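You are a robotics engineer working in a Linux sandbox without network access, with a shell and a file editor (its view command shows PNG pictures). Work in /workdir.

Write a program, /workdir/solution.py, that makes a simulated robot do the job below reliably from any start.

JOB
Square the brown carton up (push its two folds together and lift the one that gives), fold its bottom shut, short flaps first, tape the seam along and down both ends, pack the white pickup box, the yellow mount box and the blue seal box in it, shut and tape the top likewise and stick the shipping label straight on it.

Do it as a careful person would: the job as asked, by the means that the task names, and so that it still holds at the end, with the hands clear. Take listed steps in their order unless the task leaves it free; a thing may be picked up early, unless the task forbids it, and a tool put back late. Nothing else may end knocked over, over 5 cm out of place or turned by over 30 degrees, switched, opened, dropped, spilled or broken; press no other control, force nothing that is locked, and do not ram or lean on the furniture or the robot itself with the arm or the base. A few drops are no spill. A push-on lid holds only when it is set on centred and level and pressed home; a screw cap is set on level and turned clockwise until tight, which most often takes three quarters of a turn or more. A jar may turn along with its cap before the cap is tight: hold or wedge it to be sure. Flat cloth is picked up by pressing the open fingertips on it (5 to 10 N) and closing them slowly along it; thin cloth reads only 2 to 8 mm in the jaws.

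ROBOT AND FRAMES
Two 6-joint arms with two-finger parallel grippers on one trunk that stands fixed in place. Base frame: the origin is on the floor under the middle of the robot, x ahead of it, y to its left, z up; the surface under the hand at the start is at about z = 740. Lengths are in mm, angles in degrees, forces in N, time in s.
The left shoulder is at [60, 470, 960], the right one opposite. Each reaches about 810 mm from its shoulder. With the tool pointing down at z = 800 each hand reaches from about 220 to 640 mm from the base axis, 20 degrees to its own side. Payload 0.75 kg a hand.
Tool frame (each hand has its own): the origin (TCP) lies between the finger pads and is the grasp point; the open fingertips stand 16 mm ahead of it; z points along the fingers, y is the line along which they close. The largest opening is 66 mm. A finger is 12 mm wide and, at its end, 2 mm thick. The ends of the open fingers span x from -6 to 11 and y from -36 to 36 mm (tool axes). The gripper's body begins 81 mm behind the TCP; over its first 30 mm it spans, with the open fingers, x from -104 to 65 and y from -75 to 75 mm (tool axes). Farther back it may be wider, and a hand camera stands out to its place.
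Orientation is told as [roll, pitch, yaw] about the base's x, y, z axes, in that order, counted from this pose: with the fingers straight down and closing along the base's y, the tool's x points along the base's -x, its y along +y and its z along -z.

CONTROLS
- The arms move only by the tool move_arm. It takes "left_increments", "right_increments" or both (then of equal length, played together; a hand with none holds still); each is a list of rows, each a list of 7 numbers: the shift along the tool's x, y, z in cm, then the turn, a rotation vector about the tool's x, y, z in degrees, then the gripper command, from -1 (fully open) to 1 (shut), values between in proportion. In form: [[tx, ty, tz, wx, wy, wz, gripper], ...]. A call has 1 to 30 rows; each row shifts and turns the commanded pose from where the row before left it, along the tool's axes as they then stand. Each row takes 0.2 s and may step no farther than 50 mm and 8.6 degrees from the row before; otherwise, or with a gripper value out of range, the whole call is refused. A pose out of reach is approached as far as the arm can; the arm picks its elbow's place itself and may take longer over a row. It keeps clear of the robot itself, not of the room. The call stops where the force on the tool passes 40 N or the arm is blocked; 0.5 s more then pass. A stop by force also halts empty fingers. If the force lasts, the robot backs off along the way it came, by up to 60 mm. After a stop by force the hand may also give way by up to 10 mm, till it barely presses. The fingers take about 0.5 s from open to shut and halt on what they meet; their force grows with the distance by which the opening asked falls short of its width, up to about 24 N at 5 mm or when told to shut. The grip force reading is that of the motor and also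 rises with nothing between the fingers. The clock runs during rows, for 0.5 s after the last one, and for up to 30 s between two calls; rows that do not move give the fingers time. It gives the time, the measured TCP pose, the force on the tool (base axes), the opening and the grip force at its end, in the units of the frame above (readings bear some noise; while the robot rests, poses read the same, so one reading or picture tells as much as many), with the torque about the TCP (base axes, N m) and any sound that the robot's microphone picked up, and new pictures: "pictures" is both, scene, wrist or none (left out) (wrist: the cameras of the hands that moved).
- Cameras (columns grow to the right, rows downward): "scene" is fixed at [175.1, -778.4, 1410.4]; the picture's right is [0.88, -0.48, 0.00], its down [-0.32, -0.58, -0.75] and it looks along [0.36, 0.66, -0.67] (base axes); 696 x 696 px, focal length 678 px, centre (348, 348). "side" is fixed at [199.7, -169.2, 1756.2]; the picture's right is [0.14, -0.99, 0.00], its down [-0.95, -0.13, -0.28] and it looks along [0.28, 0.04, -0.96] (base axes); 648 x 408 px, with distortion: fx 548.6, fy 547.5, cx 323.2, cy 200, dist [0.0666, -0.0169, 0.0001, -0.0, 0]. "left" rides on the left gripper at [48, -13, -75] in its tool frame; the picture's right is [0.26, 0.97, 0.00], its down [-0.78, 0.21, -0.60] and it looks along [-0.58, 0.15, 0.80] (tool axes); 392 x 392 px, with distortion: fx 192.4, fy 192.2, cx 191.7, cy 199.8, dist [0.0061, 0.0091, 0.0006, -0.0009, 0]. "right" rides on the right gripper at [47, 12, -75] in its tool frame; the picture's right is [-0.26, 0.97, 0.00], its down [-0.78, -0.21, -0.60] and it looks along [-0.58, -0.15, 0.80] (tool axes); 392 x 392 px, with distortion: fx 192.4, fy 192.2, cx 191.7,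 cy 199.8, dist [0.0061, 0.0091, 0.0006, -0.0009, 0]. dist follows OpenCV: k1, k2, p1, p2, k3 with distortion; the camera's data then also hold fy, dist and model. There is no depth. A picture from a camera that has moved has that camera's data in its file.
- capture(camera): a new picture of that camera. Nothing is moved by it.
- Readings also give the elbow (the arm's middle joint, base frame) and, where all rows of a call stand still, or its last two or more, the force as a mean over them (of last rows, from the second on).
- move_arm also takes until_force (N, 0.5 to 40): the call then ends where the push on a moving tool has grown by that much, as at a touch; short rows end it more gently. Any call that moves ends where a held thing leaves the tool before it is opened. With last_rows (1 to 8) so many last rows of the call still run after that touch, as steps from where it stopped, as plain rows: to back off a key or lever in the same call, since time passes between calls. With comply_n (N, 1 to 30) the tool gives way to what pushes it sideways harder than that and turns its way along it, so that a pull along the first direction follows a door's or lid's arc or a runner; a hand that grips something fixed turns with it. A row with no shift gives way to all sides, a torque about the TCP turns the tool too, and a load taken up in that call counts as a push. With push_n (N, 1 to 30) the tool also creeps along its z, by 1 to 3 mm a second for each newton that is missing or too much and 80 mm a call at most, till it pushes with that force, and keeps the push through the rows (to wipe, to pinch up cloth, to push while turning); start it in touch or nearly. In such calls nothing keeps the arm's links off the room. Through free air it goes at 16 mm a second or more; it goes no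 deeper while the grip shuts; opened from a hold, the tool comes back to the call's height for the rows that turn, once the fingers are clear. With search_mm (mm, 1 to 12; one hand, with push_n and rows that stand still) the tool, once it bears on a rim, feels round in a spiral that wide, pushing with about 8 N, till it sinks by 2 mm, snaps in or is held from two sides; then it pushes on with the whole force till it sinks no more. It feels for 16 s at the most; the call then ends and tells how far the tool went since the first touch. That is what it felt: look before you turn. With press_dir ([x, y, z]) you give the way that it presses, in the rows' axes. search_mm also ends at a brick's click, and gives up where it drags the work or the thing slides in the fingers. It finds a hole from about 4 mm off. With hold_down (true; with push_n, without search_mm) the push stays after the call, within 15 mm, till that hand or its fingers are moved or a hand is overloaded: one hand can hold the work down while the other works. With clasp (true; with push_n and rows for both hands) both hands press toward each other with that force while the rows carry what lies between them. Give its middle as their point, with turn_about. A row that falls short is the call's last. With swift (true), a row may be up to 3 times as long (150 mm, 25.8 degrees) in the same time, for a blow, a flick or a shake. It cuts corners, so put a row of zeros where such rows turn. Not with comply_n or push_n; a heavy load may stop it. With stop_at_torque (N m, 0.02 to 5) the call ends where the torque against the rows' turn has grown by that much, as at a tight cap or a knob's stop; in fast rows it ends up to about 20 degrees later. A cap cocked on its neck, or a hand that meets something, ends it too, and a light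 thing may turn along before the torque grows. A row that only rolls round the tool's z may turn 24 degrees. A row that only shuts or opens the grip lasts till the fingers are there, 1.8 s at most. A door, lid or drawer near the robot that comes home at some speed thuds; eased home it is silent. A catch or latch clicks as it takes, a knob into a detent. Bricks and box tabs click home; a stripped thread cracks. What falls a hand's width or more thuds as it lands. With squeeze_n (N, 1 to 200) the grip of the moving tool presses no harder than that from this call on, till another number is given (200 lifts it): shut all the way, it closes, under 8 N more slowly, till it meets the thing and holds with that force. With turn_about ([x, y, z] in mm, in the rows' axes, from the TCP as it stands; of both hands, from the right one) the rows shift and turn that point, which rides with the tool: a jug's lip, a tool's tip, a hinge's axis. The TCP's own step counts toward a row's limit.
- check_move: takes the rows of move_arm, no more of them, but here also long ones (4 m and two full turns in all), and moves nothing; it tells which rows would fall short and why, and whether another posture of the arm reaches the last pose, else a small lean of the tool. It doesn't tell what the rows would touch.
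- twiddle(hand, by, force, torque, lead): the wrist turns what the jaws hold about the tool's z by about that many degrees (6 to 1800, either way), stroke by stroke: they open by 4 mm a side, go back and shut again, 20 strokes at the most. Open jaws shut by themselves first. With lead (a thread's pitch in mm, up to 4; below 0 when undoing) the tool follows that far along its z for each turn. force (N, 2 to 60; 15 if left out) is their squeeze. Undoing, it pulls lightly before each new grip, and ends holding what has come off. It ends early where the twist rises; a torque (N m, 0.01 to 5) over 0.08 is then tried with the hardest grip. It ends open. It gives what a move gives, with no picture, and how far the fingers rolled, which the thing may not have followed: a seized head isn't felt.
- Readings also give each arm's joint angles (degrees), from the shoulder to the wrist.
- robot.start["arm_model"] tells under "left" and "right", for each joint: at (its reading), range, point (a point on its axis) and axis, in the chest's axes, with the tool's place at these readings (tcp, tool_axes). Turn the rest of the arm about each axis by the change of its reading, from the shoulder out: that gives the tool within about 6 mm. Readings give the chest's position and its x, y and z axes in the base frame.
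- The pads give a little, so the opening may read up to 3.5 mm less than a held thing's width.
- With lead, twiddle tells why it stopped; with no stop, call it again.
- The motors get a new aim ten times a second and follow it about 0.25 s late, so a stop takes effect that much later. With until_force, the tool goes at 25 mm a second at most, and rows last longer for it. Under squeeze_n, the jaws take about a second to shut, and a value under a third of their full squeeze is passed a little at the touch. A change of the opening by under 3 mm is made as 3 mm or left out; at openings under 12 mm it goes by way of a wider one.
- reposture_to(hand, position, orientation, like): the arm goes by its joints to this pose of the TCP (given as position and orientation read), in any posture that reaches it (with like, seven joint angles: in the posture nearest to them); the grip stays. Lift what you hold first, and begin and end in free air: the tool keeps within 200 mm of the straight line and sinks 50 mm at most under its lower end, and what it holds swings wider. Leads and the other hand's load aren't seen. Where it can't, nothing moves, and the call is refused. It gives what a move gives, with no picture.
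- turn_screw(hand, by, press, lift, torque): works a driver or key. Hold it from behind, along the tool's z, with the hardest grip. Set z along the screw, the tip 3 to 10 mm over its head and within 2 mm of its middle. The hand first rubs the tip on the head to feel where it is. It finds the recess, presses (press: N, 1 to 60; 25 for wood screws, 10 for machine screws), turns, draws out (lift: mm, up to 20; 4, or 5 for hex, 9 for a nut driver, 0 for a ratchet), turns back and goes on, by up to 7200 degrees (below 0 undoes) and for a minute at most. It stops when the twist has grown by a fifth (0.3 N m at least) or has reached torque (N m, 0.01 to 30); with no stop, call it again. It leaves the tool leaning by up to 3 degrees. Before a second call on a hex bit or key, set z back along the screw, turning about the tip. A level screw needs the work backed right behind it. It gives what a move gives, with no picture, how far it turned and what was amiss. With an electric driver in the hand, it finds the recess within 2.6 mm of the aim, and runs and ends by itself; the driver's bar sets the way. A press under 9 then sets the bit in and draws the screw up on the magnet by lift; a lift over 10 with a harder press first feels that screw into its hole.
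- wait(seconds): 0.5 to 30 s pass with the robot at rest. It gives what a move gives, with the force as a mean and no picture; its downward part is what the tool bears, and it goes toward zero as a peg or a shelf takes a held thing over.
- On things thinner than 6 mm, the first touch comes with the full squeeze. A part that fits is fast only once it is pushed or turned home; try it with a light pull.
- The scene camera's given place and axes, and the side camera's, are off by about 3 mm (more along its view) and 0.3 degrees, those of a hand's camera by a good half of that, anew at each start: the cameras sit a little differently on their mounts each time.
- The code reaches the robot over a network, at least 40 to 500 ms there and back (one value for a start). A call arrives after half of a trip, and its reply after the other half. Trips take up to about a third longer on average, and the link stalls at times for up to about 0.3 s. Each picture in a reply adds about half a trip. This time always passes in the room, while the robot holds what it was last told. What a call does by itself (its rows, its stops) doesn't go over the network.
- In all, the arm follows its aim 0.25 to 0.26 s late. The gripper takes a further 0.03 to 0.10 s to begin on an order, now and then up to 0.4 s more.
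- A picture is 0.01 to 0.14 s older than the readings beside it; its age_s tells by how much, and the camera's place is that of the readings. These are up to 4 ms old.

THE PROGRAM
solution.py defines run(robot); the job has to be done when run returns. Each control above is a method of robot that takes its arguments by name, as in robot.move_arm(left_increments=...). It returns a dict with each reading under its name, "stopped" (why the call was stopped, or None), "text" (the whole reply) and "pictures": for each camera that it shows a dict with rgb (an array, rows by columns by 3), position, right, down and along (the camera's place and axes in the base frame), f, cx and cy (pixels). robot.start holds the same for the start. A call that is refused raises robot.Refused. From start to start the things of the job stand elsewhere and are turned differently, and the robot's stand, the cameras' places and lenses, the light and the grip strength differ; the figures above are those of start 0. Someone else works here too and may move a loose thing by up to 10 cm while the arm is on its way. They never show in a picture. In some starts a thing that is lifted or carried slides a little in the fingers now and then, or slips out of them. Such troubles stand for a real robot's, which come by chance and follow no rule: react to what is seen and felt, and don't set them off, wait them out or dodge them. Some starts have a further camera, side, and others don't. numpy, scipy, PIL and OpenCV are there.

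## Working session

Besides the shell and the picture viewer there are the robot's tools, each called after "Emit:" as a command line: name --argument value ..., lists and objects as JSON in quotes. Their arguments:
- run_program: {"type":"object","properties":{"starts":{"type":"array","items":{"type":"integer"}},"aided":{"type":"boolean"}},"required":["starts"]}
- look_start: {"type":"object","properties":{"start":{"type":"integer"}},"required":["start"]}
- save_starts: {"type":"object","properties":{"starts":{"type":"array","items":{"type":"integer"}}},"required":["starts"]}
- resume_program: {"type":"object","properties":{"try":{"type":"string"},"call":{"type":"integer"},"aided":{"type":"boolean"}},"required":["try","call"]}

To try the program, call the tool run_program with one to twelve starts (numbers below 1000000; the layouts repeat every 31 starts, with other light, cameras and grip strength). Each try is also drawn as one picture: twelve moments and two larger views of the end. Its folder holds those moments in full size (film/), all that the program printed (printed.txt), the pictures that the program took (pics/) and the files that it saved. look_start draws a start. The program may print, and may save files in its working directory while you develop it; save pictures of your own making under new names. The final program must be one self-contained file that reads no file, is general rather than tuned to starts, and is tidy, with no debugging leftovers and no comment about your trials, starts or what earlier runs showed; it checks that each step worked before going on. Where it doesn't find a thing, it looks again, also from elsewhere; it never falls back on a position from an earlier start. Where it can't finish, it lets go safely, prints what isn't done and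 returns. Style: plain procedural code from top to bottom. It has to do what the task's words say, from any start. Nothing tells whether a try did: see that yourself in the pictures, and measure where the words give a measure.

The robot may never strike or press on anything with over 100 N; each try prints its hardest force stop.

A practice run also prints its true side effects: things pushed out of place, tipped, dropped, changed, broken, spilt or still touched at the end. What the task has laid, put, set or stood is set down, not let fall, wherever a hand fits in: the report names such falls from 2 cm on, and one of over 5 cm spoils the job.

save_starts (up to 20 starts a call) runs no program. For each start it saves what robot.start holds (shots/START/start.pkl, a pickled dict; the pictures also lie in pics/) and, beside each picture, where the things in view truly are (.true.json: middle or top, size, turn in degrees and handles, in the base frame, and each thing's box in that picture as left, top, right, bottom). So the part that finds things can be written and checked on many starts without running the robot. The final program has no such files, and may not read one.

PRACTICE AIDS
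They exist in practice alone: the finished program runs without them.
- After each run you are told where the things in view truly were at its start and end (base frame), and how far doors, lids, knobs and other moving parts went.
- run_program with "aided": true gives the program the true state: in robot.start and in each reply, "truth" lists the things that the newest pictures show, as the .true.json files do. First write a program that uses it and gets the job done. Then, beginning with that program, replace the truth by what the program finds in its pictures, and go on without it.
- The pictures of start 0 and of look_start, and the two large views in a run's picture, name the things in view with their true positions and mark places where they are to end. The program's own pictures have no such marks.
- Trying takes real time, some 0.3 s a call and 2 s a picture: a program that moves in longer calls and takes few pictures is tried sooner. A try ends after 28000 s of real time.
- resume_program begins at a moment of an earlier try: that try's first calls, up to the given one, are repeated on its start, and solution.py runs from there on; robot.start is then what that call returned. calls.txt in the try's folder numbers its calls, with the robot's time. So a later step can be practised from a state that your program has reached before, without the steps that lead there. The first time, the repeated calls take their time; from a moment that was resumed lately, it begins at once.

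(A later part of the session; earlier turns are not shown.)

```bash
cd /workdir; ls; ls dev dev/p bak | head -150; ls runs | tail -30
```

```text
bak
data
dev
pics
runs
shots
solution.py
start0
bak:
final_092.py
p_088
p_090
p_092
p_094

dev:
__pycache__
base.py
build.sh
cal.pkl
cal1.pkl
cal1.py
cal2.py
cal3.py
col.py
crop.py
dall
dry.py
dryrun.py
ds.py
ed.py
far.py
final.py
final_prog.py
findonly.py
fr.py
full.py
full_in.py
grips.py
gun.py
h.py
kt.py
l
lay.py
layouts.pkl
mkds.py
mock.py
mont.py
mv.py
near.py
p
prog.py
pv.py
sum.py
t_blue.py
t_blue2.py
t_box.py
t_box2.py
t_cal.py
t_col.py
t_find.py
t_gun.py
t_label.py
t_loc.py
t_model.py
t_model2.py
t_stat.py
tapef.py
top.py
tp.py
undef.py
views.py
vis.py

dev/p:
0_geometry.py
1_0motion.py
1a_shapes.py
2_vision.py
3_survey.py
4_handling.py
5_erect.py
6_flaps.py
7_tape.py
8_pack.py
9_run.py
092_start49
092_start52
092_start53
092_start54
092_start60
092_start61
093_start100
093_start101
093_start102
093_start103
093_start104
093_start105
093_start106
093_start107
093_start108
093_start109
093_start110
093_start36
094_start113
094_start114
094_start120
094_start125
094_start131
094_start132
094_start138
094_start143
094_start48
094_start53
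094_start54
094_start60
```

```bash
cd /workdir; cat dev/p/8_pack.py; cat dev/p/9_run.py
```

```text
# ---------------------------------------------------------------- turning the carton over and packing it

# Each box's place in the seam's frame.
SLOTS = {"white box": (-44, 29), "yellow box": (-50, -29), "blue box": (55, 0)}


def tip_over():
    """Rolls the carton between both hands onto its side, with its open flaps towards the robot."""
    carton = things[CARTON]
    turn_to(ACROSS)
    start = carton.frame @ pose(orientation=rx(90) @ rz(180))
    lifted = pose((world.spot[0] + 10, start[1, 3], TABLE + 185), rz(90))
    end = pose((world.spot[0] + 45, start[1, 3], TABLE + SHORT / 2 + CARD), rz(90) @ rx(90))

    def hands(frame, out=0, push=0):
        """Open fingertips on both end walls."""
        frame = frame @ pose((0, 35, -8), rx(18))
        stage = {side: frame @ aimed(-way * (END + out) * X, way * X, way * Y) for side, way in SIGN.items()}
        return {side: pushing(side, stage[side], way * push * frame[:3, 0]) for side, way in SIGN.items()}

    lying = {"upright": False, "skew": 180 - carton.skew, "flaps": {(wall, FAR_END): 90.0 for wall in HINGE}}
    foresee({**lying, "place": np.array([*end[:2, 3], ACROSS])})
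    jaws(SIDES, 46)
    bring(raised(hands(start, 35), 90))
    go(hands(start, 30), hands(start, 10), step=15)
    move(hands(start), hands(start, push=11), step=4.5)
    move(hands(lifted, push=11), step=10)
    move(*(hands(lifted @ pose(orientation=rx(angle)), push=11) for angle in range(6, 91, 6)), step=15, turn=8)
    move(hands(shifted(end, 25 * Z), push=11), step=15)
    move(hands(end, push=11), step=6)
    move(hands(end), hands(end, 25), step=6)
    move(raised(hands(end, 40), 110))
    vars(carton).update(lying)
    set_carton((*end[:2, 3], ACROSS))
    measure_carton()
    if carton.upright:
        raise Trouble("the carton did not go over")


def spread_long_flaps():
    """Bends the long flaps outwards, to make room for the hand."""
    seam = seam_frame()

    def inside(angle, off=0, push=0):
        stage = {}
        for side in SIDES:
            way = SIGN[side]
            point, inward = on_long_flap(way, 0, -angle, 58, -7.5 - off)
            tool = seam @ aimed(point, (way * sin(37), way * 0.1, -cos(37)), -way * Y)
            stage[side] = pushing(side, tool, -push * seam[:3, :3] @ inward)
        return stage

    foresee_flaps({FRONT: -16.0, BACK: -16.0})
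    jaws(SIDES, 0)
    bring(raised(inside(0, 18), 60))
    go(inside(0, 18), step=15)
    move(inside(0), *(inside(angle, push=min(7, angle / 2)) for angle in range(8, 41, 8)), step=7)
    move(inside(20), inside(0, 12), step=10)
    move(raised(inside(0, 12), 70))
    bend({FRONT: -16.0, BACK: -16.0})
    measure_carton()


def pack(name):
    """Stands a box in its slot; the hand leans towards the carton's middle."""
    thing, (x, y) = things[name], SLOTS[name]
    side = side_of(thing.frame[:2, 3])
    rest(OTHER[side])
    pick(name, side)
    arm, seam = arms[side], seam_frame()
    orientation = axes((np.sign(x) * sin(8) * (name != "white box"), np.sign(y) * sin(15), -1), -np.sign(x) * Y)
    box = pose(orientation=orientation) @ arm.hold
    low, high = corners(placed(box, thing.solids))[0].min(0), corners(placed(box, thing.solids))[0].max(0)
    floor = -2 * HINGE["front"] + CARD
    tool = seam @ pose((x - (low[0] + high[0]) / 2, y - (low[1] + high[1]) / 2, floor - low[2]), orientation)
    travel(side, over(side, tool, 200))
    go({side: over(side, tool, 95)}, step=20)
    go({side: shifted(tool, 35 * Z)}, step=10)
    move({side: shifted(tool, 5 * Z)}, step=8)
    note("packed", apply(inverse(tool), tool_now(side)[:3, 3]))
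    if not near({side: tool}, 45):
        raise Trouble(f"the {name} does not go into the carton")
    let_go(side, arm.opening + 10)
    move({side: shifted(tool, 30 * Z)}, step=8)
    move({side: over(side, tool, 95)}, {side: over(side, tool, 200)}, step=20)


def lies_inside(name):
    """Whether a look from above shows the box in the carton."""
    floor = seam_frame() @ pose(-2 * HINGE["front"] * Z)
    rest(RIGHT)
    view = look_at(LEFT, floor[:3, 3], 0, 0, 260, 8)
    spots = apply(floor, list(product(range(-105, 106, 5), range(-70, 71, 5), [40])))
    tinted = sample(LOOKS[name][0](view) * (view.hidden == 0), project(view, camera_of(view), spots)[0]) > 0.5
    note("inside", name, 25 * tinted.sum())
    return 25 * tinted.sum() > 1200


def pack_boxes():
    for name in SLOTS:
        if name not in world.packed:
            if world.packing == name and lies_inside(name):
                world.flaws.append(f"the {name} may have fallen into the carton")
            else:
                turn_to(ACROSS)
                if max(things[CARTON].flaps.get(flap, 0) for flap in (FRONT, BACK)) > -4 and not world.packed:
                    spread_long_flaps()
                world.packing = name
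                pack(name)
            things[name].frame = None
            world.packed.append(name)
    measure_carton()


# ---------------------------------------------------------------- the label

def label_place():
    """The frame of the label on the carton: on the nearer long flap, as the leaflet draws it."""
    return seam_frame() @ pose((0, 32, CARD))


def label_pinch(frame, x, z, tilt, aside):
    """The right hand's pads at x and z of a label's frame, pointing along it, but tilted down and turned aside."""
    return {RIGHT: frame @ aimed(np.array([x, 0, z]), (cos(tilt), 0, -sin(tilt)), Z, PAD) @ turned(ry(aside), PAD)}


def dab(x, z, press=0):
    return {LEFT: pushing(LEFT, label_place() @ leaning(np.array([x, 0, z]), 20, 225, -45), -press * Z)}


def peel_label():
    """Takes the label by the end that stands out of its feeder, and pulls it off."""
    turn_to(ACROSS)
    rest(LEFT)
    inspect(FEEDER, RIGHT)
    feeder = things[FEEDER].frame @ pose(75 * Z)

    def merit(tilt, aside):
        stages = [label_pinch(feeder, -72, z, tilt, aside) for z in (12, 90)]
        stages += [label_pinch(label_place(), -49, z, 35, aside) for z in (25, 90)]
        return min(room_for(stages), 14) - tilt / 10 - abs(aside) / 10

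    def holding(x, z):
        return label_pinch(feeder, x, z, tilt, world.aside)

    jaws([RIGHT], 33)
    tilt, world.aside = max(product(range(30, 52, 4), range(-60, 61, 15)), key=lambda way: merit(*way))
    note("label way", tilt, world.aside, merit(tilt, world.aside))
    travel(RIGHT, holding(-78, 30)[RIGHT])
    go(holding(-72, 12), step=10)
    go(holding(-49, 0), step=8)
    jaws([RIGHT], 0)
    move(holding(-55, 12), holding(-72, 35), holding(-72, 90), step=6)
    note("peeled")
    left_behind = locate(FEEDER, [snapshot(RIGHT)], (feeder[:2, 3] - 150, feeder[:2, 3] + 150))
    if left_behind is not None and apart(left_behind, things[FEEDER].frame, 12, 8) < 1:
        raise Trouble("the label stays on its feeder")
    arms[RIGHT].load = wire([cuboid((-35, -60, 16), (42, 0, 110), turned(ry(-world.aside), PAD))], 20)
    world.label = "in the hand"


def lay_label():
    """Lowers the label's free end on the carton, where the left hand holds it while the right one lets go."""
    def holding(x, z):
        return label_pinch(label_place(), x, z, 35, world.aside)

    travel(RIGHT, holding(-60, 150)[RIGHT], 40)
    arms[RIGHT].load = None
    go(holding(-19, 90), step=15)
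    for x, z in ((-19, 70), (-30, 52), (-42, 30), (-49, 8)):
        go(holding(x, z), step=6)
    jaws([LEFT], 43)
    travel(LEFT, dab(40, 50)[LEFT])
    go(dab(40, 12))
    move(dab(40, 0, 6), step=5)
    world.label = "laid"
    jaws([RIGHT], 8)
    move(holding(-62, 10), holding(-85, 18), step=5)
    move(holding(-170, 100), step=20)
    note("laid")
    move(dab(40, 25))


def label_on_top():
    """The label's x, y and yaw on the carton's top, or None."""
    top = label_place()
    view = look_at(LEFT, top[:3, 3], 5, bearing(top[:3, 3] - SHOULDER[LEFT]), 150)
    evidence, points = from_above([view], white, top[2, 3], (top[:2, 3] - 130, top[:2, 3] + 130), 2)
    place, merit = best_place(evidence, points, LOOKS[FEEDER][2], 80, range(-90, 90))
    place = place_of(inverse(top) @ on_table(*place))
    note("label", place, merit)
    return place if merit > 0.4 else None


def stick_label():
    if world.label == "on its feeder":
        peel_label()
    if world.label == "in the hand":
        lay_label()
    else:
        jaws([LEFT], 43)
        travel(LEFT, dab(0, 50)[LEFT])
    for x in (0, -25, -48):
        go(dab(x, 15))
        move(dab(x, 0, 6), step=5)
        move(dab(x, 20))
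    move(dab(60, 100))
    rest(RIGHT)
    jaws([LEFT], OPEN)
    place = label_on_top()
    if place is None:
        world.label = "on its feeder"
        raise Trouble("the label is not on the carton")
    if abs(wrap(place[2], 180)) > 8:
        world.flaws.append("the label is not straight")


# ---------------------------------------------------------------- the job

def work_zones():
    """The room that the carton and the hands need while it stands."""
    return placed(on_table(*world.spot, 0), [*disc((0, 0), 160, 0, 300, 4), cuboid((-90, -260, 30), (110, 260, 300))])


def squaring_zones(start, place):
    """The room that the flat carton needs on its way, and the hands at its folds."""
    flat = [cuboid((-195, -136, 0), (195, 136, 300))]
    return ([zone for step in np.linspace(start, place, 6) for zone in placed(on_table(*step), flat)]
            + placed(on_table(*place), [cuboid((-330, -75, 0), (330, 95, 300))]))


def make_room():
    """Chooses where to work, and moves what is in the way there."""
    start = place_of(things[CARTON].frame)
    start[2] = ACROSS + wrap(start[2] - ACROSS)
    edge = 400 - inside_table((400, 0))
    x = max(edge + 85, 388)
    world.spot = np.array([x, SHOULDER[LEFT][1] - np.sqrt(565 ** 2 - (x - SHOULDER[LEFT][0]) ** 2)])
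    movable, choice, least = [GUN, *BOXES], [], max(edge + 100, 405)
    for x, y, world.dodge in product(least + np.array([0, 10, 25]), range(-105, 31, 15), (0, 25)):
        place = np.array([x, y, ACROSS])
        fold, but = left_fold(place, FLAT), [CARTON, "table", *movable]
        if gap(apply(on_table(*place), wire(FLAT_SHAPE, 40)), obstacles(but)) > 8:
            room = room_for([{RIGHT: at_right_fold(fold, LONG + SHORT + 15, 0)}], but)
            zones = squaring_zones(start, place) + work_zones()
            cost = 20 * max(0, 22 - room) + 50 * len(in_the_way(zones)) + norm(place - start) / 4 + abs(x - 415)
            choice.append((cost + 1.5 * max(y + 95, 0) + 2 * world.dodge, place, world.dodge, zones))
    for _, world.flat_place, world.dodge, zones in sorted(choice, key=lambda entry: entry[0]):
        if all(free_place(name, zones) is not None for name in in_the_way(zones)):
            note("plan", round(edge), world.spot, start, world.flat_place, world.dodge)
            return clear(zones)
    raise Trouble("the table has no room for the work")


def turn_over():
    if is_shut(OPEN_END):
        tip_over()
    stand_up()


def put_gun_back():
    gun, home = things[GUN], world.home_of_gun
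    if apart(gun.frame, home, 20, 12) > 1:
        for shift in (0, 60, 120, 180, 240):
            spot = world.spot - (0, shift)
            frame = carton_frame((*spot, ACROSS), True, things[CARTON].solids) if shift else things[CARTON].frame
            if gap(apply(home, wire(gun.solids, 15)), placed(frame, things[CARTON].solids)) > 20:
                break
        if shift:
            turn_to(ACROSS, spot)
        rest(RIGHT)
        carry(GUN, LEFT, lambda: put(LEFT, home))


STEPS = [("find the things", find_things), ("make room", make_room), ("square the carton up", square_up),
         ("stand it bottom up", stand_up), ("shut and tape its bottom", shut_and_tape), ("turn it over", turn_over),
         ("pack the boxes", pack_boxes), ("shut and tape its top", shut_and_tape), ("stick the label on", stick_label),
         ("put the tape gun back", put_gun_back), ("take the hands away", lambda: rest(*SIDES))]


def free_hands():
    """Takes the push off both hands, lets go of card, backs them off and puts back what they hold."""
    if CARTON in things:
        world.doubtful = [solid for state in things[CARTON].others for solid in solids_of(state)]
    for side, arm in arms.items():
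        with suppress(Trouble):
            move({side: tool_now(side)}, step=10)
            if arm.held is None and arm.opening > arm.jaws + 1.5:
                jaws([side], arm.opening + 30)
    for side, arm in arms.items():
        for shift in (40 * (Z if arm.held else -tool_aimed(side)[:3, 2]), 60 * Z, 60 * Z, 60 * Z):
            if clearance(side, [joints_now(side)], obstacles()) < (80 if arm.held else 25):
                with suppress(Trouble):
                    withdraw([side], shift)
    for side in sorted(SIDES, key=lambda side: arms[side].held is not None):
        arm = arms[side]
        if arm.held:
            arm.hold = gun_hold() if arm.held == GUN else arm.hold
            put(side, arm.origin)
        rest(side)


def accomplish(what, step):
    """Does a step; where it goes wrong, frees the hands, sees what has become of the carton and goes on from there."""
    for attempt in range(4):
        try:
            if attempt:
                free_hands()
                if CARTON in things:
                    measure_carton(in_doubt=True)
            step()
            return True
        except (Trouble, ValueError, cv2.error) as why:
            say(f"Could not {what}: {why}.")
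    return False


def run(robot):
    wake(robot)
    for number, (what, step) in enumerate(STEPS):
        if not accomplish(what, step):
            with suppress(Trouble):
                free_hands()
            say("Not done: " + ", ".join(what for what, _ in STEPS[number:]) + ".")
            break
    else:
        say("The carton is packed, taped and labelled.")
    for flaw in world.flaws:
        say(f"Not as it should be: {flaw}.")
```

```bash
cd /workdir; wc dev/p/*.py; cat dev/p/7_tape.py
```

```text
   252   1233   8829 dev/p/0_geometry.py
   353   1917  15339 dev/p/1_0motion.py
    94    546   4182 dev/p/1a_shapes.py
   225   1465  11431 dev/p/2_vision.py
   251   1440  11508 dev/p/3_survey.py
   192   1049   8195 dev/p/4_handling.py
   287   1788  13680 dev/p/5_erect.py
   222   1286  10461 dev/p/6_flaps.py
   160   1100   7724 dev/p/7_tape.py
   217   1067   8794 dev/p/8_pack.py
   114    614   5108 dev/p/9_run.py
  2367  13505 105251 total


# ---------------------------------------------------------------- taping

END = LONG / 2 + CARD  # from the carton's middle to the outside of an end wall


def gun_at(seam, point, lean):
    """The gun with its roller at this point of the seam's frame, and its handle leading by `lean`."""
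    orientation = np.column_stack([-Z, -X, Y]) @ rz(lean)
    return seam @ pose(point - orientation @ ROLLER, orientation)


def run_tape():
    """Rolls the gun up the near end, along the seam and down the far end, and cuts the tape off there.

    A push across the gun twists its handle between the pads, which shows as a wider opening of the fingers.
    So the gun stays nearly upright along the seam, and leans only for the far end.
    """
    seam, arm, lag, sounds, openings = seam_frame(), arms[LEFT], np.zeros(3), [], []
    on_wall, on_top, holding = (0, 1, 1), (1, 1, 0), tool_now(RIGHT)

    def aim(point, lean, force=(0, 0, 0)):
        tool = gun_at(seam, point + lag, lean) @ inverse(arm.hold)
        return pushing(LEFT, tool, seam[:3, :3] @ force, apply(arm.hold, ROLLER))

    def room_at(point, lean):
        joints = joints_for(LEFT, gun_at(seam, np.array(point), lean) @ inverse(arm.hold), joints_aimed(LEFT))
        return -99 if joints is None else min(4 * margin(joints), clearance(LEFT, [joints], obstacles([CARTON])))

    def roll(point, lean=0, force=(0, 0, 0), free=(1, 1, 1), until=None, step=10):
        """Steers the roller to the point; what it falls short in the free directions is added to the next aims."""
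        for _ in range(5):
            sounds.append(move({LEFT: aim(point, lean, force)}, step=step, turn=4))
            openings.append(arm.opening)
            twist = 4.4 * (arm.opening - min(openings)) * np.sign(force[0]) * (free == on_wall)
            reached = apply(inverse(seam) @ tool_now(LEFT) @ arm.hold @ turned(rz(twist), GUN_GRIP), ROLLER)
            miss = (point - reached) * free
            lag[:] = np.clip(lag + 0.7 * np.clip(miss, -15, 15), -25, 25)
            note("roller", point, reached, lag, sounds[-1])
            if until is None or until(*reached):
                break
        else:
            if norm(miss) > 10:
                raise Trouble("the roller does not follow the carton")
        return reached

    def approach():
        """The gun droops between the pads; pushing its roller against the front wall sets it to a known slant."""
        arm.hold, lag[:] = gun_hold(39), 0
        if not near({RIGHT: holding}, 15):
            raise Trouble("the right hand has left the flaps")
        travel(LEFT, aim((10, 195, 20), 0))
        roll((10, 190, -45), until=lambda x, y, z: abs(z + 45) < 5)
        roll((10, 109, -45), until=lambda x, y, z: y < 111, step=6)
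        roll((0, 125, -40))
        roll((-60, 115, 40))
        roll((-160, 0, 40), 6, step=15)
        roll((-155, 0, -35), 6, step=15)
        roll((-145, 0, -52), 6, until=lambda x, y, z: abs(y) < 3 and abs(z + 52) < 7, step=15)

    carry(GUN, LEFT, approach)
    wall, unheard = roll((-END - ROLLER_RADIUS, 0, -52), 6, 4.5 * X, on_wall)[0], {-30, -8}
    for push in (5.5, 7, 8.5):
        for z, more in ((-30, 0), (-8, 0.8)):
            roll((wall, 0, z), 6, (push + more) * X, on_wall, lambda x, y, reached: reached > z - 7)
            unheard -= {z} if "rip" in sounds[-1] else set()
        if not unheard or push > 8:
            break
        roll((wall, 0, -52), 6, 4 * X, on_wall)
    roll((wall, 0, 16), 3, 1.5 * X, on_wall, lambda x, y, z: z > 12 or x > wall + 12, step=6)
    for ahead in wall + np.array([25, 35, 45]):
        lag[0] = 0
        roll((ahead, 0, 31), until=lambda x, y, z: x > ahead - 3 and z > 26, step=6)
        lag[2] = 0
        for _ in range(2):
            past, _, top = roll((ahead + 2, 0, 15.5), 0, X - 12 * Z, on_top)
        if past > wall + 19 and top > 8:
            break
        lag[0] = 0
        roll((wall - 8, 0, 31), step=6)
    else:
        raise Trouble("the roller does not get over the near edge")

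    withdraw([RIGHT], 50 * Z)
    withdraw([RIGHT], seam[:3, :3] @ (-90, -110, 30))
    for x, lean in ((-30, 6), (30, 12), (84, 16)):
        if roll((x, 0, top), lean, 2 * X - 12 * Z, (0.5, 0.5, 0))[2] < top - 15:
            raise Trouble("the roller has left the top")
    move({RIGHT: fork_at(seam, (-65, -10, 50), 20, 40)})
    go({RIGHT: fork_at(seam, (-65, -10, 20), 20, 40)})
    move({RIGHT: pushing(RIGHT, fork_at(seam, (-65, -10, CARD), 20, 40), -18 * Z)}, step=8)

    wall = END + ROLLER_RADIUS
    level = max(range(70, 88, 2), key=lambda lean: lean + 9 * min(room_at((wall, 0, -52), lean) - 12, 0))
    roll((92, 0, top), 30, -5 * Z, (0.5, 1, 0))
    roll((96, 0, top), 62, -4 * Z, (0.5, 1, 0))
    roll((wall - 14, 0, top), level - 8, X - 5 * Z, on_top, lambda x, y, z: x > wall - 20)
    for out in (3, 8, 12, 16):
        if roll((wall + out, 0, max(-12, 12 - 3 * out)), level, -Z, on_top, step=6)[2] < -3:
            break
    lag[0], since = 0, len(sounds)
    wall = roll((wall, 0, -12), level, -5 * X, on_wall, step=6)[0]
    for push in (6, 8):
        roll((wall, 0, -30), level, -push * X, on_wall)
        roll((wall, 0, -52), level, -(push + 1) * X, on_wall, lambda x, y, z: z < -48)
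        if "rip" in "".join(sounds[since + 1:]) or push > 7:
            break
        roll((wall, 0, -8), level, -push * X, on_wall, lambda x, y, z: z > -14)
    roll((wall + 12, 0, -50), 65, -X, on_wall)
    roll((wall + 40, 0, -45), 40, free=on_wall)
    roll((wall + 60, 0, top + 30), 35, step=20)
    withdraw([RIGHT], 70 * Z)
    arm.hold = gun_hold()


def tape_is_whole():
    """Looks at the seam from both ends and from above; on both sides of it, tape differs in colour from the card."""
    turn_to(ACROSS)
    seam = seam_frame()
    path = [((x, 0, CARD), Z) for x in range(-100, 101, 10)]
    path += [((end * END, 0, -z), end * X) for end in (-1, 1) for z in (12, 20, 28, 36)]
    points, normals = (np.array(part, float) for part in zip(*path))
    contrast = np.full((2, len(points)), np.nan)
    for side in SIDES:
        end = -SIGN[side]
        for x, tilt in ((END, 50), (END / 3, 15)):
            view = look_at(side, apply(seam, end * x * X), tilt, bearing(-end * seam[:3, 0]), 170, 0)
            camera = camera_of(view)
            spots = points + np.multiply.outer([(-9, 9), (-44, 44)], Y)[:, :, None]
            pixels, sight = project(view, camera, apply(seam, spots))[0], apply(inverse(seam), camera[:3, 3]) - points
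            seen = (sight * normals).sum(1) > 0.25 * np.linalg.norm(sight, axis=1)
            tape, card = np.stack([sample(colour, pixels) for colour in (view.red, view.green, view.blue)], -1)
            seen = seen & ~sample(view.hidden, pixels, 0, 1).any(0)
            contrast = np.fmax(contrast, np.where(seen, np.linalg.norm(tape - card, axis=2), np.nan))
        rest(side)
    note("tape", " ".join(f"{100 * value:.0f}" for value in np.fmin(*contrast)))
    return (contrast < 0.1).any(0).sum() < 2


def shut_and_tape():
    for _ in range(3):
        if not is_shut(OPEN_END):
            if things[CARTON].flaps.get(BACK, 0) < 26:
                fold_short_flaps()
                start_back_flap()
            shut_long_flaps()
        elif tape_is_whole():
            return
        else:
            hold_shut_carton()
        run_tape()
        bend(dict.fromkeys(SHORT_FLAPS, 90.0))
        stand = arms[LEFT].origin
        carry(GUN, LEFT, lambda: put(LEFT, stand))
        measure_carton(in_doubt=True)
    if not is_shut(OPEN_END):
        raise Trouble("no tape holds the flaps")
    if not tape_is_whole():
        world.flaws.append(f"the tape on the {'top' if world.packed else 'bottom'} seems to have a gap")
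```

```bash
cd /workdir; cat dev/sum.py dev/l dev/fr.py; python3 dev/sum.py 094 | cut -c1-220 | head -120
```

```text
# sum.py RUN: one line per start: troubles, tape results, label
import sys,glob,re
for dd in sorted(glob.glob(f'/workdir/runs/{sys.argv[1]}*'),key=lambda d:int(d.split('start')[1])):
    out=[dd.split('start')[1]+':']
    for l in open(dd+'/log.txt'):
        w=l.split()
        if w[2]=='tape' and w[3]!='gun':
            t=''.join('?' if x=='nan' else '#' if int(x)>=10 else '.' for x in w[3:]); out.append('T' if '.' not in t and '?' not in t else f'T@{w[0]}[{t[:21]} {t[21:25]} {t[25:]}]')
        elif w[2] in('SAY','ERROR','GAVE'): out.append(f'\n    {w[0]} '+re.sub(r"[()'\[\],]|; the commanded.*?one\.",'',' '.join(w[2:]))[:190]+'\n   ')
        elif w[2]=='STOP' and 'held thing' not in l: out.append(f'STOP@{w[0]}')
        elif w[2]=='label' and w[3]!='way': out.append('L'+' '.join(w[3:]))
        elif w[2]=='end,': out.append(f'| {w[0]} calls {w[4]} s')
    print(*out)
#!/bin/bash
# l RUN[_startN] [grep pattern] [tail]
for d in /workdir/runs/$1*; do echo "== $(basename $d)"; grep -E "${2:-.}" $d/log.txt | cut -c1-${W:-170} | tail -${3:-60}; done
# fr.py RUN from to : readings per call (tip position, tip minus aim, force)
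import sys; sys.path.insert(0,'/workdir/dev')
import pickle,glob,numpy as np, prog as P
f=lambda v:'['+' '.join('%.0f'%x for x in v)+']'
d=pickle.load(open(glob.glob(f'/workdir/runs/{sys.argv[1]}*')[0]+'/data.pkl','rb')); L=d['log']; P.arms.update(d['arms']); P.mounting.update(d['mounting'])
sides=[s for s in P.SIDES if len(sys.argv)<5 or s[0]==sys.argv[4]]
for i,(c,n,tag,r,_) in enumerate(L):
    if not int(sys.argv[2])<=c<=int(sys.argv[3]) or 'left_position' not in r: continue
    s='%d %s '%(c,n[:4]); 
    for side in sides:
        a=P.arms[side]; sent=L[min(i+1,len(L)-1)][4][side]; a.read=sent; P.take_readings(r); p=P.apply(P.tool_now(side),P.TIP)
        s+='%s %s e%s F%s o%.1f '%(side[0],f(p-(0,0,740)),f(p-P.apply(P.tool_pose(side,sent+a.offset),P.TIP)),f(r[side+'_force']),r[side+'_opening'])
    print(s,(r['stopped'] or '')[:40])
48: Lfeeder [546 -402 -35] 2 err [-6 0 -0] T T Lfeeder [546 -401 -35] 2 err [-6 1 -0] Lfeeder [0 0 0] 0.00 err [-522 384 35] L[0 -2 -0] 0.87 | 1017 calls 3366 s
53: Lfeeder [490 -411 -4] 2 err [5 -0 0] T T Lfeeder [489 -411 -4] 2 err [4 -0 0] Lfeeder [0 0 0] 0.00 err [-449 407 4] L[0 0 -0] 0.88 | 1002 calls 3423 s
54: Lfeeder [604 -334 -22] 2 err [-1 -1 -1] T 
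    774 SAY Taking it up again: the tape gun slipped out of the left hand. pick 1280 move 387 check_grips 297
    T Lfeeder [604 -334 -22] 2 err [-1 -1 -1] Lfeeder [0 0 0] 0.00 err [-571 321 21] L[-2 2 -0] 0.78 | 986 calls 3119 s
60: Lfeeder [496 -490 1] 2 err [4 6 1] T T Lfeeder [496 -491 1] 2 err [4 5 1] Lfeeder [0 0 0] 0.00 err [-455 494 -1] L[-4 -0 0] 0.87 | 1001 calls 3860 s
113: Lfeeder [364 -393 13] 2 err [-2 -3 -0] T T Lfeeder [364 -393 12] 2 err [-2 -3 -1] STOP@868 
    868 SAY Could not stick the label on: stopped in row 2 right hand: the force on the tool passed its limit at 40 N the readings are from after the stop stick_label 2235 peel_label 2190 jaws 472 m
    Lfeeder [364 -393 13] 2 err [-2 -3 -0] Lfeeder [0 0 0] 0.00 err [-324 399 -13] L[2 -2 0] 0.85 | 996 calls 3680 s
114: Lfeeder [398 -450 -0] 2 err [8 0 -0] 
    131 SAY Taking it up again: the yellow box slipped out of the left hand. pick 1280 move 387 check_grips 297
    T T Lfeeder [397 -450 -1] 2 err [7 0 -1] Lfeeder [0 0 0] 0.00 err [-353 450 0] L[-2 4 1] 0.88 | 1082 calls 3533 s
120: Lfeeder [552 -363 -11] 2 err [-3 -0 0] 
    408 SAY Taking it up again: the tape gun slipped out of the left hand. pick 1280 move 387 check_grips 297
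    
    464 SAY Could not shut and tape its bottom: the roller does not get over the near edge. shut_and_tape 2028 run_tape 1959
    STOP@469 STOP@470 T T Lfeeder [552 -363 -11] 2 err [-3 -0 0] Lfeeder [0 0 0] 0.00 err [-521 359 11] L[-4 -0 -0] 0.86 | 1132 calls 4051 s
125: Lfeeder [522 -420 -33] 2 err [2 8 0] T T Lfeeder [521 -420 -32] 2 err [1 8 1] Lfeeder [0 0 0] 0.00 err [-489 408 33] L[0 0 -1] 0.88 | 1013 calls 3749 s
131: Lfeeder [496 -296 0] 2 err [6 4 0] T T Lfeeder [495 -296 0] 2 err [5 4 0] Lfeeder [0 0 0] 0.00 err [-453 303 1] L[-4 -0 0] 0.78 | 984 calls 3168 s
132: Lfeeder [605 -311 -23] 2 err [-2 2 -0] T T Lfeeder [605 -311 -23] 2 err [-2 2 -0] Lfeeder [0 0 0] 0.00 err [-573 302 24] L[-4 -2 -1] 0.78 | 1044 calls 3644 s
138: Lfeeder [488 -494 -30] 2 err [6 2 0] T T Lfeeder [488 -494 -30] 2 err [6 2 0] Lfeeder [0 0 0] 0.00 err [-450 481 30] L[-2 2 0] 0.80 | 991 calls 3724 s
143: Lfeeder [556 -460 2] 2 err [1 6 0] T T Lfeeder [558 -460 2] 2 err [3 6 0] Lfeeder [0 0 0] 0.00 err [-518 466 -2] L[-4 2 1] 0.84 | 987 calls 3609 s
```

```bash
cd /workdir; ls runs/094_start113 | head -20; dev/l 094_start113 . 400 | awk '$1>=850 && $1<=900' | cut -c1-170; python3 dev/fr.py 094_start113 862 880 r
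```

```text
calls.txt
ck0.pkl
ck111.pkl
ck131.pkl
ck165.pkl
ck202.pkl
ck232.pkl
ck262.pkl
ck282.pkl
ck310.pkl
ck336.pkl
ck391.pkl
ck410.pkl
ck453.pkl
ck482.pkl
ck510.pkl
ck534.pkl
ck561.pkl
ck566.pkl
ck593.pkl
857 1847 tape 56 53 53 52 53 55 61 63 63 60 60 61 62 61 60 61 61 61 63 62 56 63 62 62 59 56 57 58 55
858 1847 scene tape true  sk87 
858 1847 >> stick_label
858 1847 >> peel_label
861 1852 label feeder [364 -393 12] 2 err [-2 -3 -1]
862 1854 label way 50 0 1.40
868 1866 STOP stopped in row 2 (right hand): the force on the tool passed its limit at 40 N (the readings are from
868 1866 SAY Could not stick the label on: stopped in row 2 (right hand): the force on the tool passed its limit at 40 N (the readings are from after the stop); the comma
869 1866 scene trouble true [390 14 -92] z792 sk88 bB90 fB90 bT90 fT90 rT90
869 1866 >> free_hands
885 1902 brown carton [391 11 -92 92] 1.12 true [390 14 -92] z792 sk88 bB90 fB90 bT90 fT90 lT90 rT90
886 1902 scene brown carton true  sk87 
886 1902 >> stick_label
886 1902 >> peel_label
889 1906 label feeder [364 -393 13] 2 err [-2 -3 -0]
890 1908 label way 50 0 1.40
897 1924 short [11] 12 19
899 1928 peeled
900 1928 scene peeled true [391 14 -92] z792 sk88 bT90 rT90
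862 move r [366 -393 180] e[-0 -1 -0] F[1 -1 4] o33.0  
863 move r [292 -408 103] e[0 1 2] F[6 4 -2] o33.0  
864 repo r [292 -409 103] e[1 1 2] F[4 2 -2] o33.0  
865 move r [296 -407 82] e[-1 1 -1] F[0 1 5] o33.0  
866 move r [317 -403 69] e[-3 0 -2] F[-6 -1 5] o33.0  
867 move r [320 -403 70] e[-2 -0 -2] F[-3 -0 -4] o33.0  
868 move r [321 -403 72] e[0 0 0] F[-4 1 6] o10.2  stopped in row 2 (right hand): the force
870 move r [321 -403 72] e[0 0 0] F[-4 -0 7] o10.2  
871 move r [321 -403 72] e[0 -0 0] F[-4 -2 5] o10.2  
872 move r [324 -403 74] e[3 -0 2] F[2 0 -3] o40.0  
873 move r [299 -408 105] e[3 0 3] F[6 3 -3] o40.0  
874 move r [354 -448 416] e[-0 2 1] F[-5 1 -7] o40.0  
875 repo r [354 -450 417] e[-0 0 1] F[-1 0 0] o40.0  
876 move r [354 -450 416] e[-0 0 1] F[-1 1 1] o40.0  
877 repo r [354 -450 416] e[-0 0 1] F[-2 0 1] o40.0  
879 move r [354 -450 416] e[0 -0 1] F[-1 0 0] o40.0  
880 repo r [354 -450 416] e[0 -0 1] F[-1 0 0] o40.0  
```

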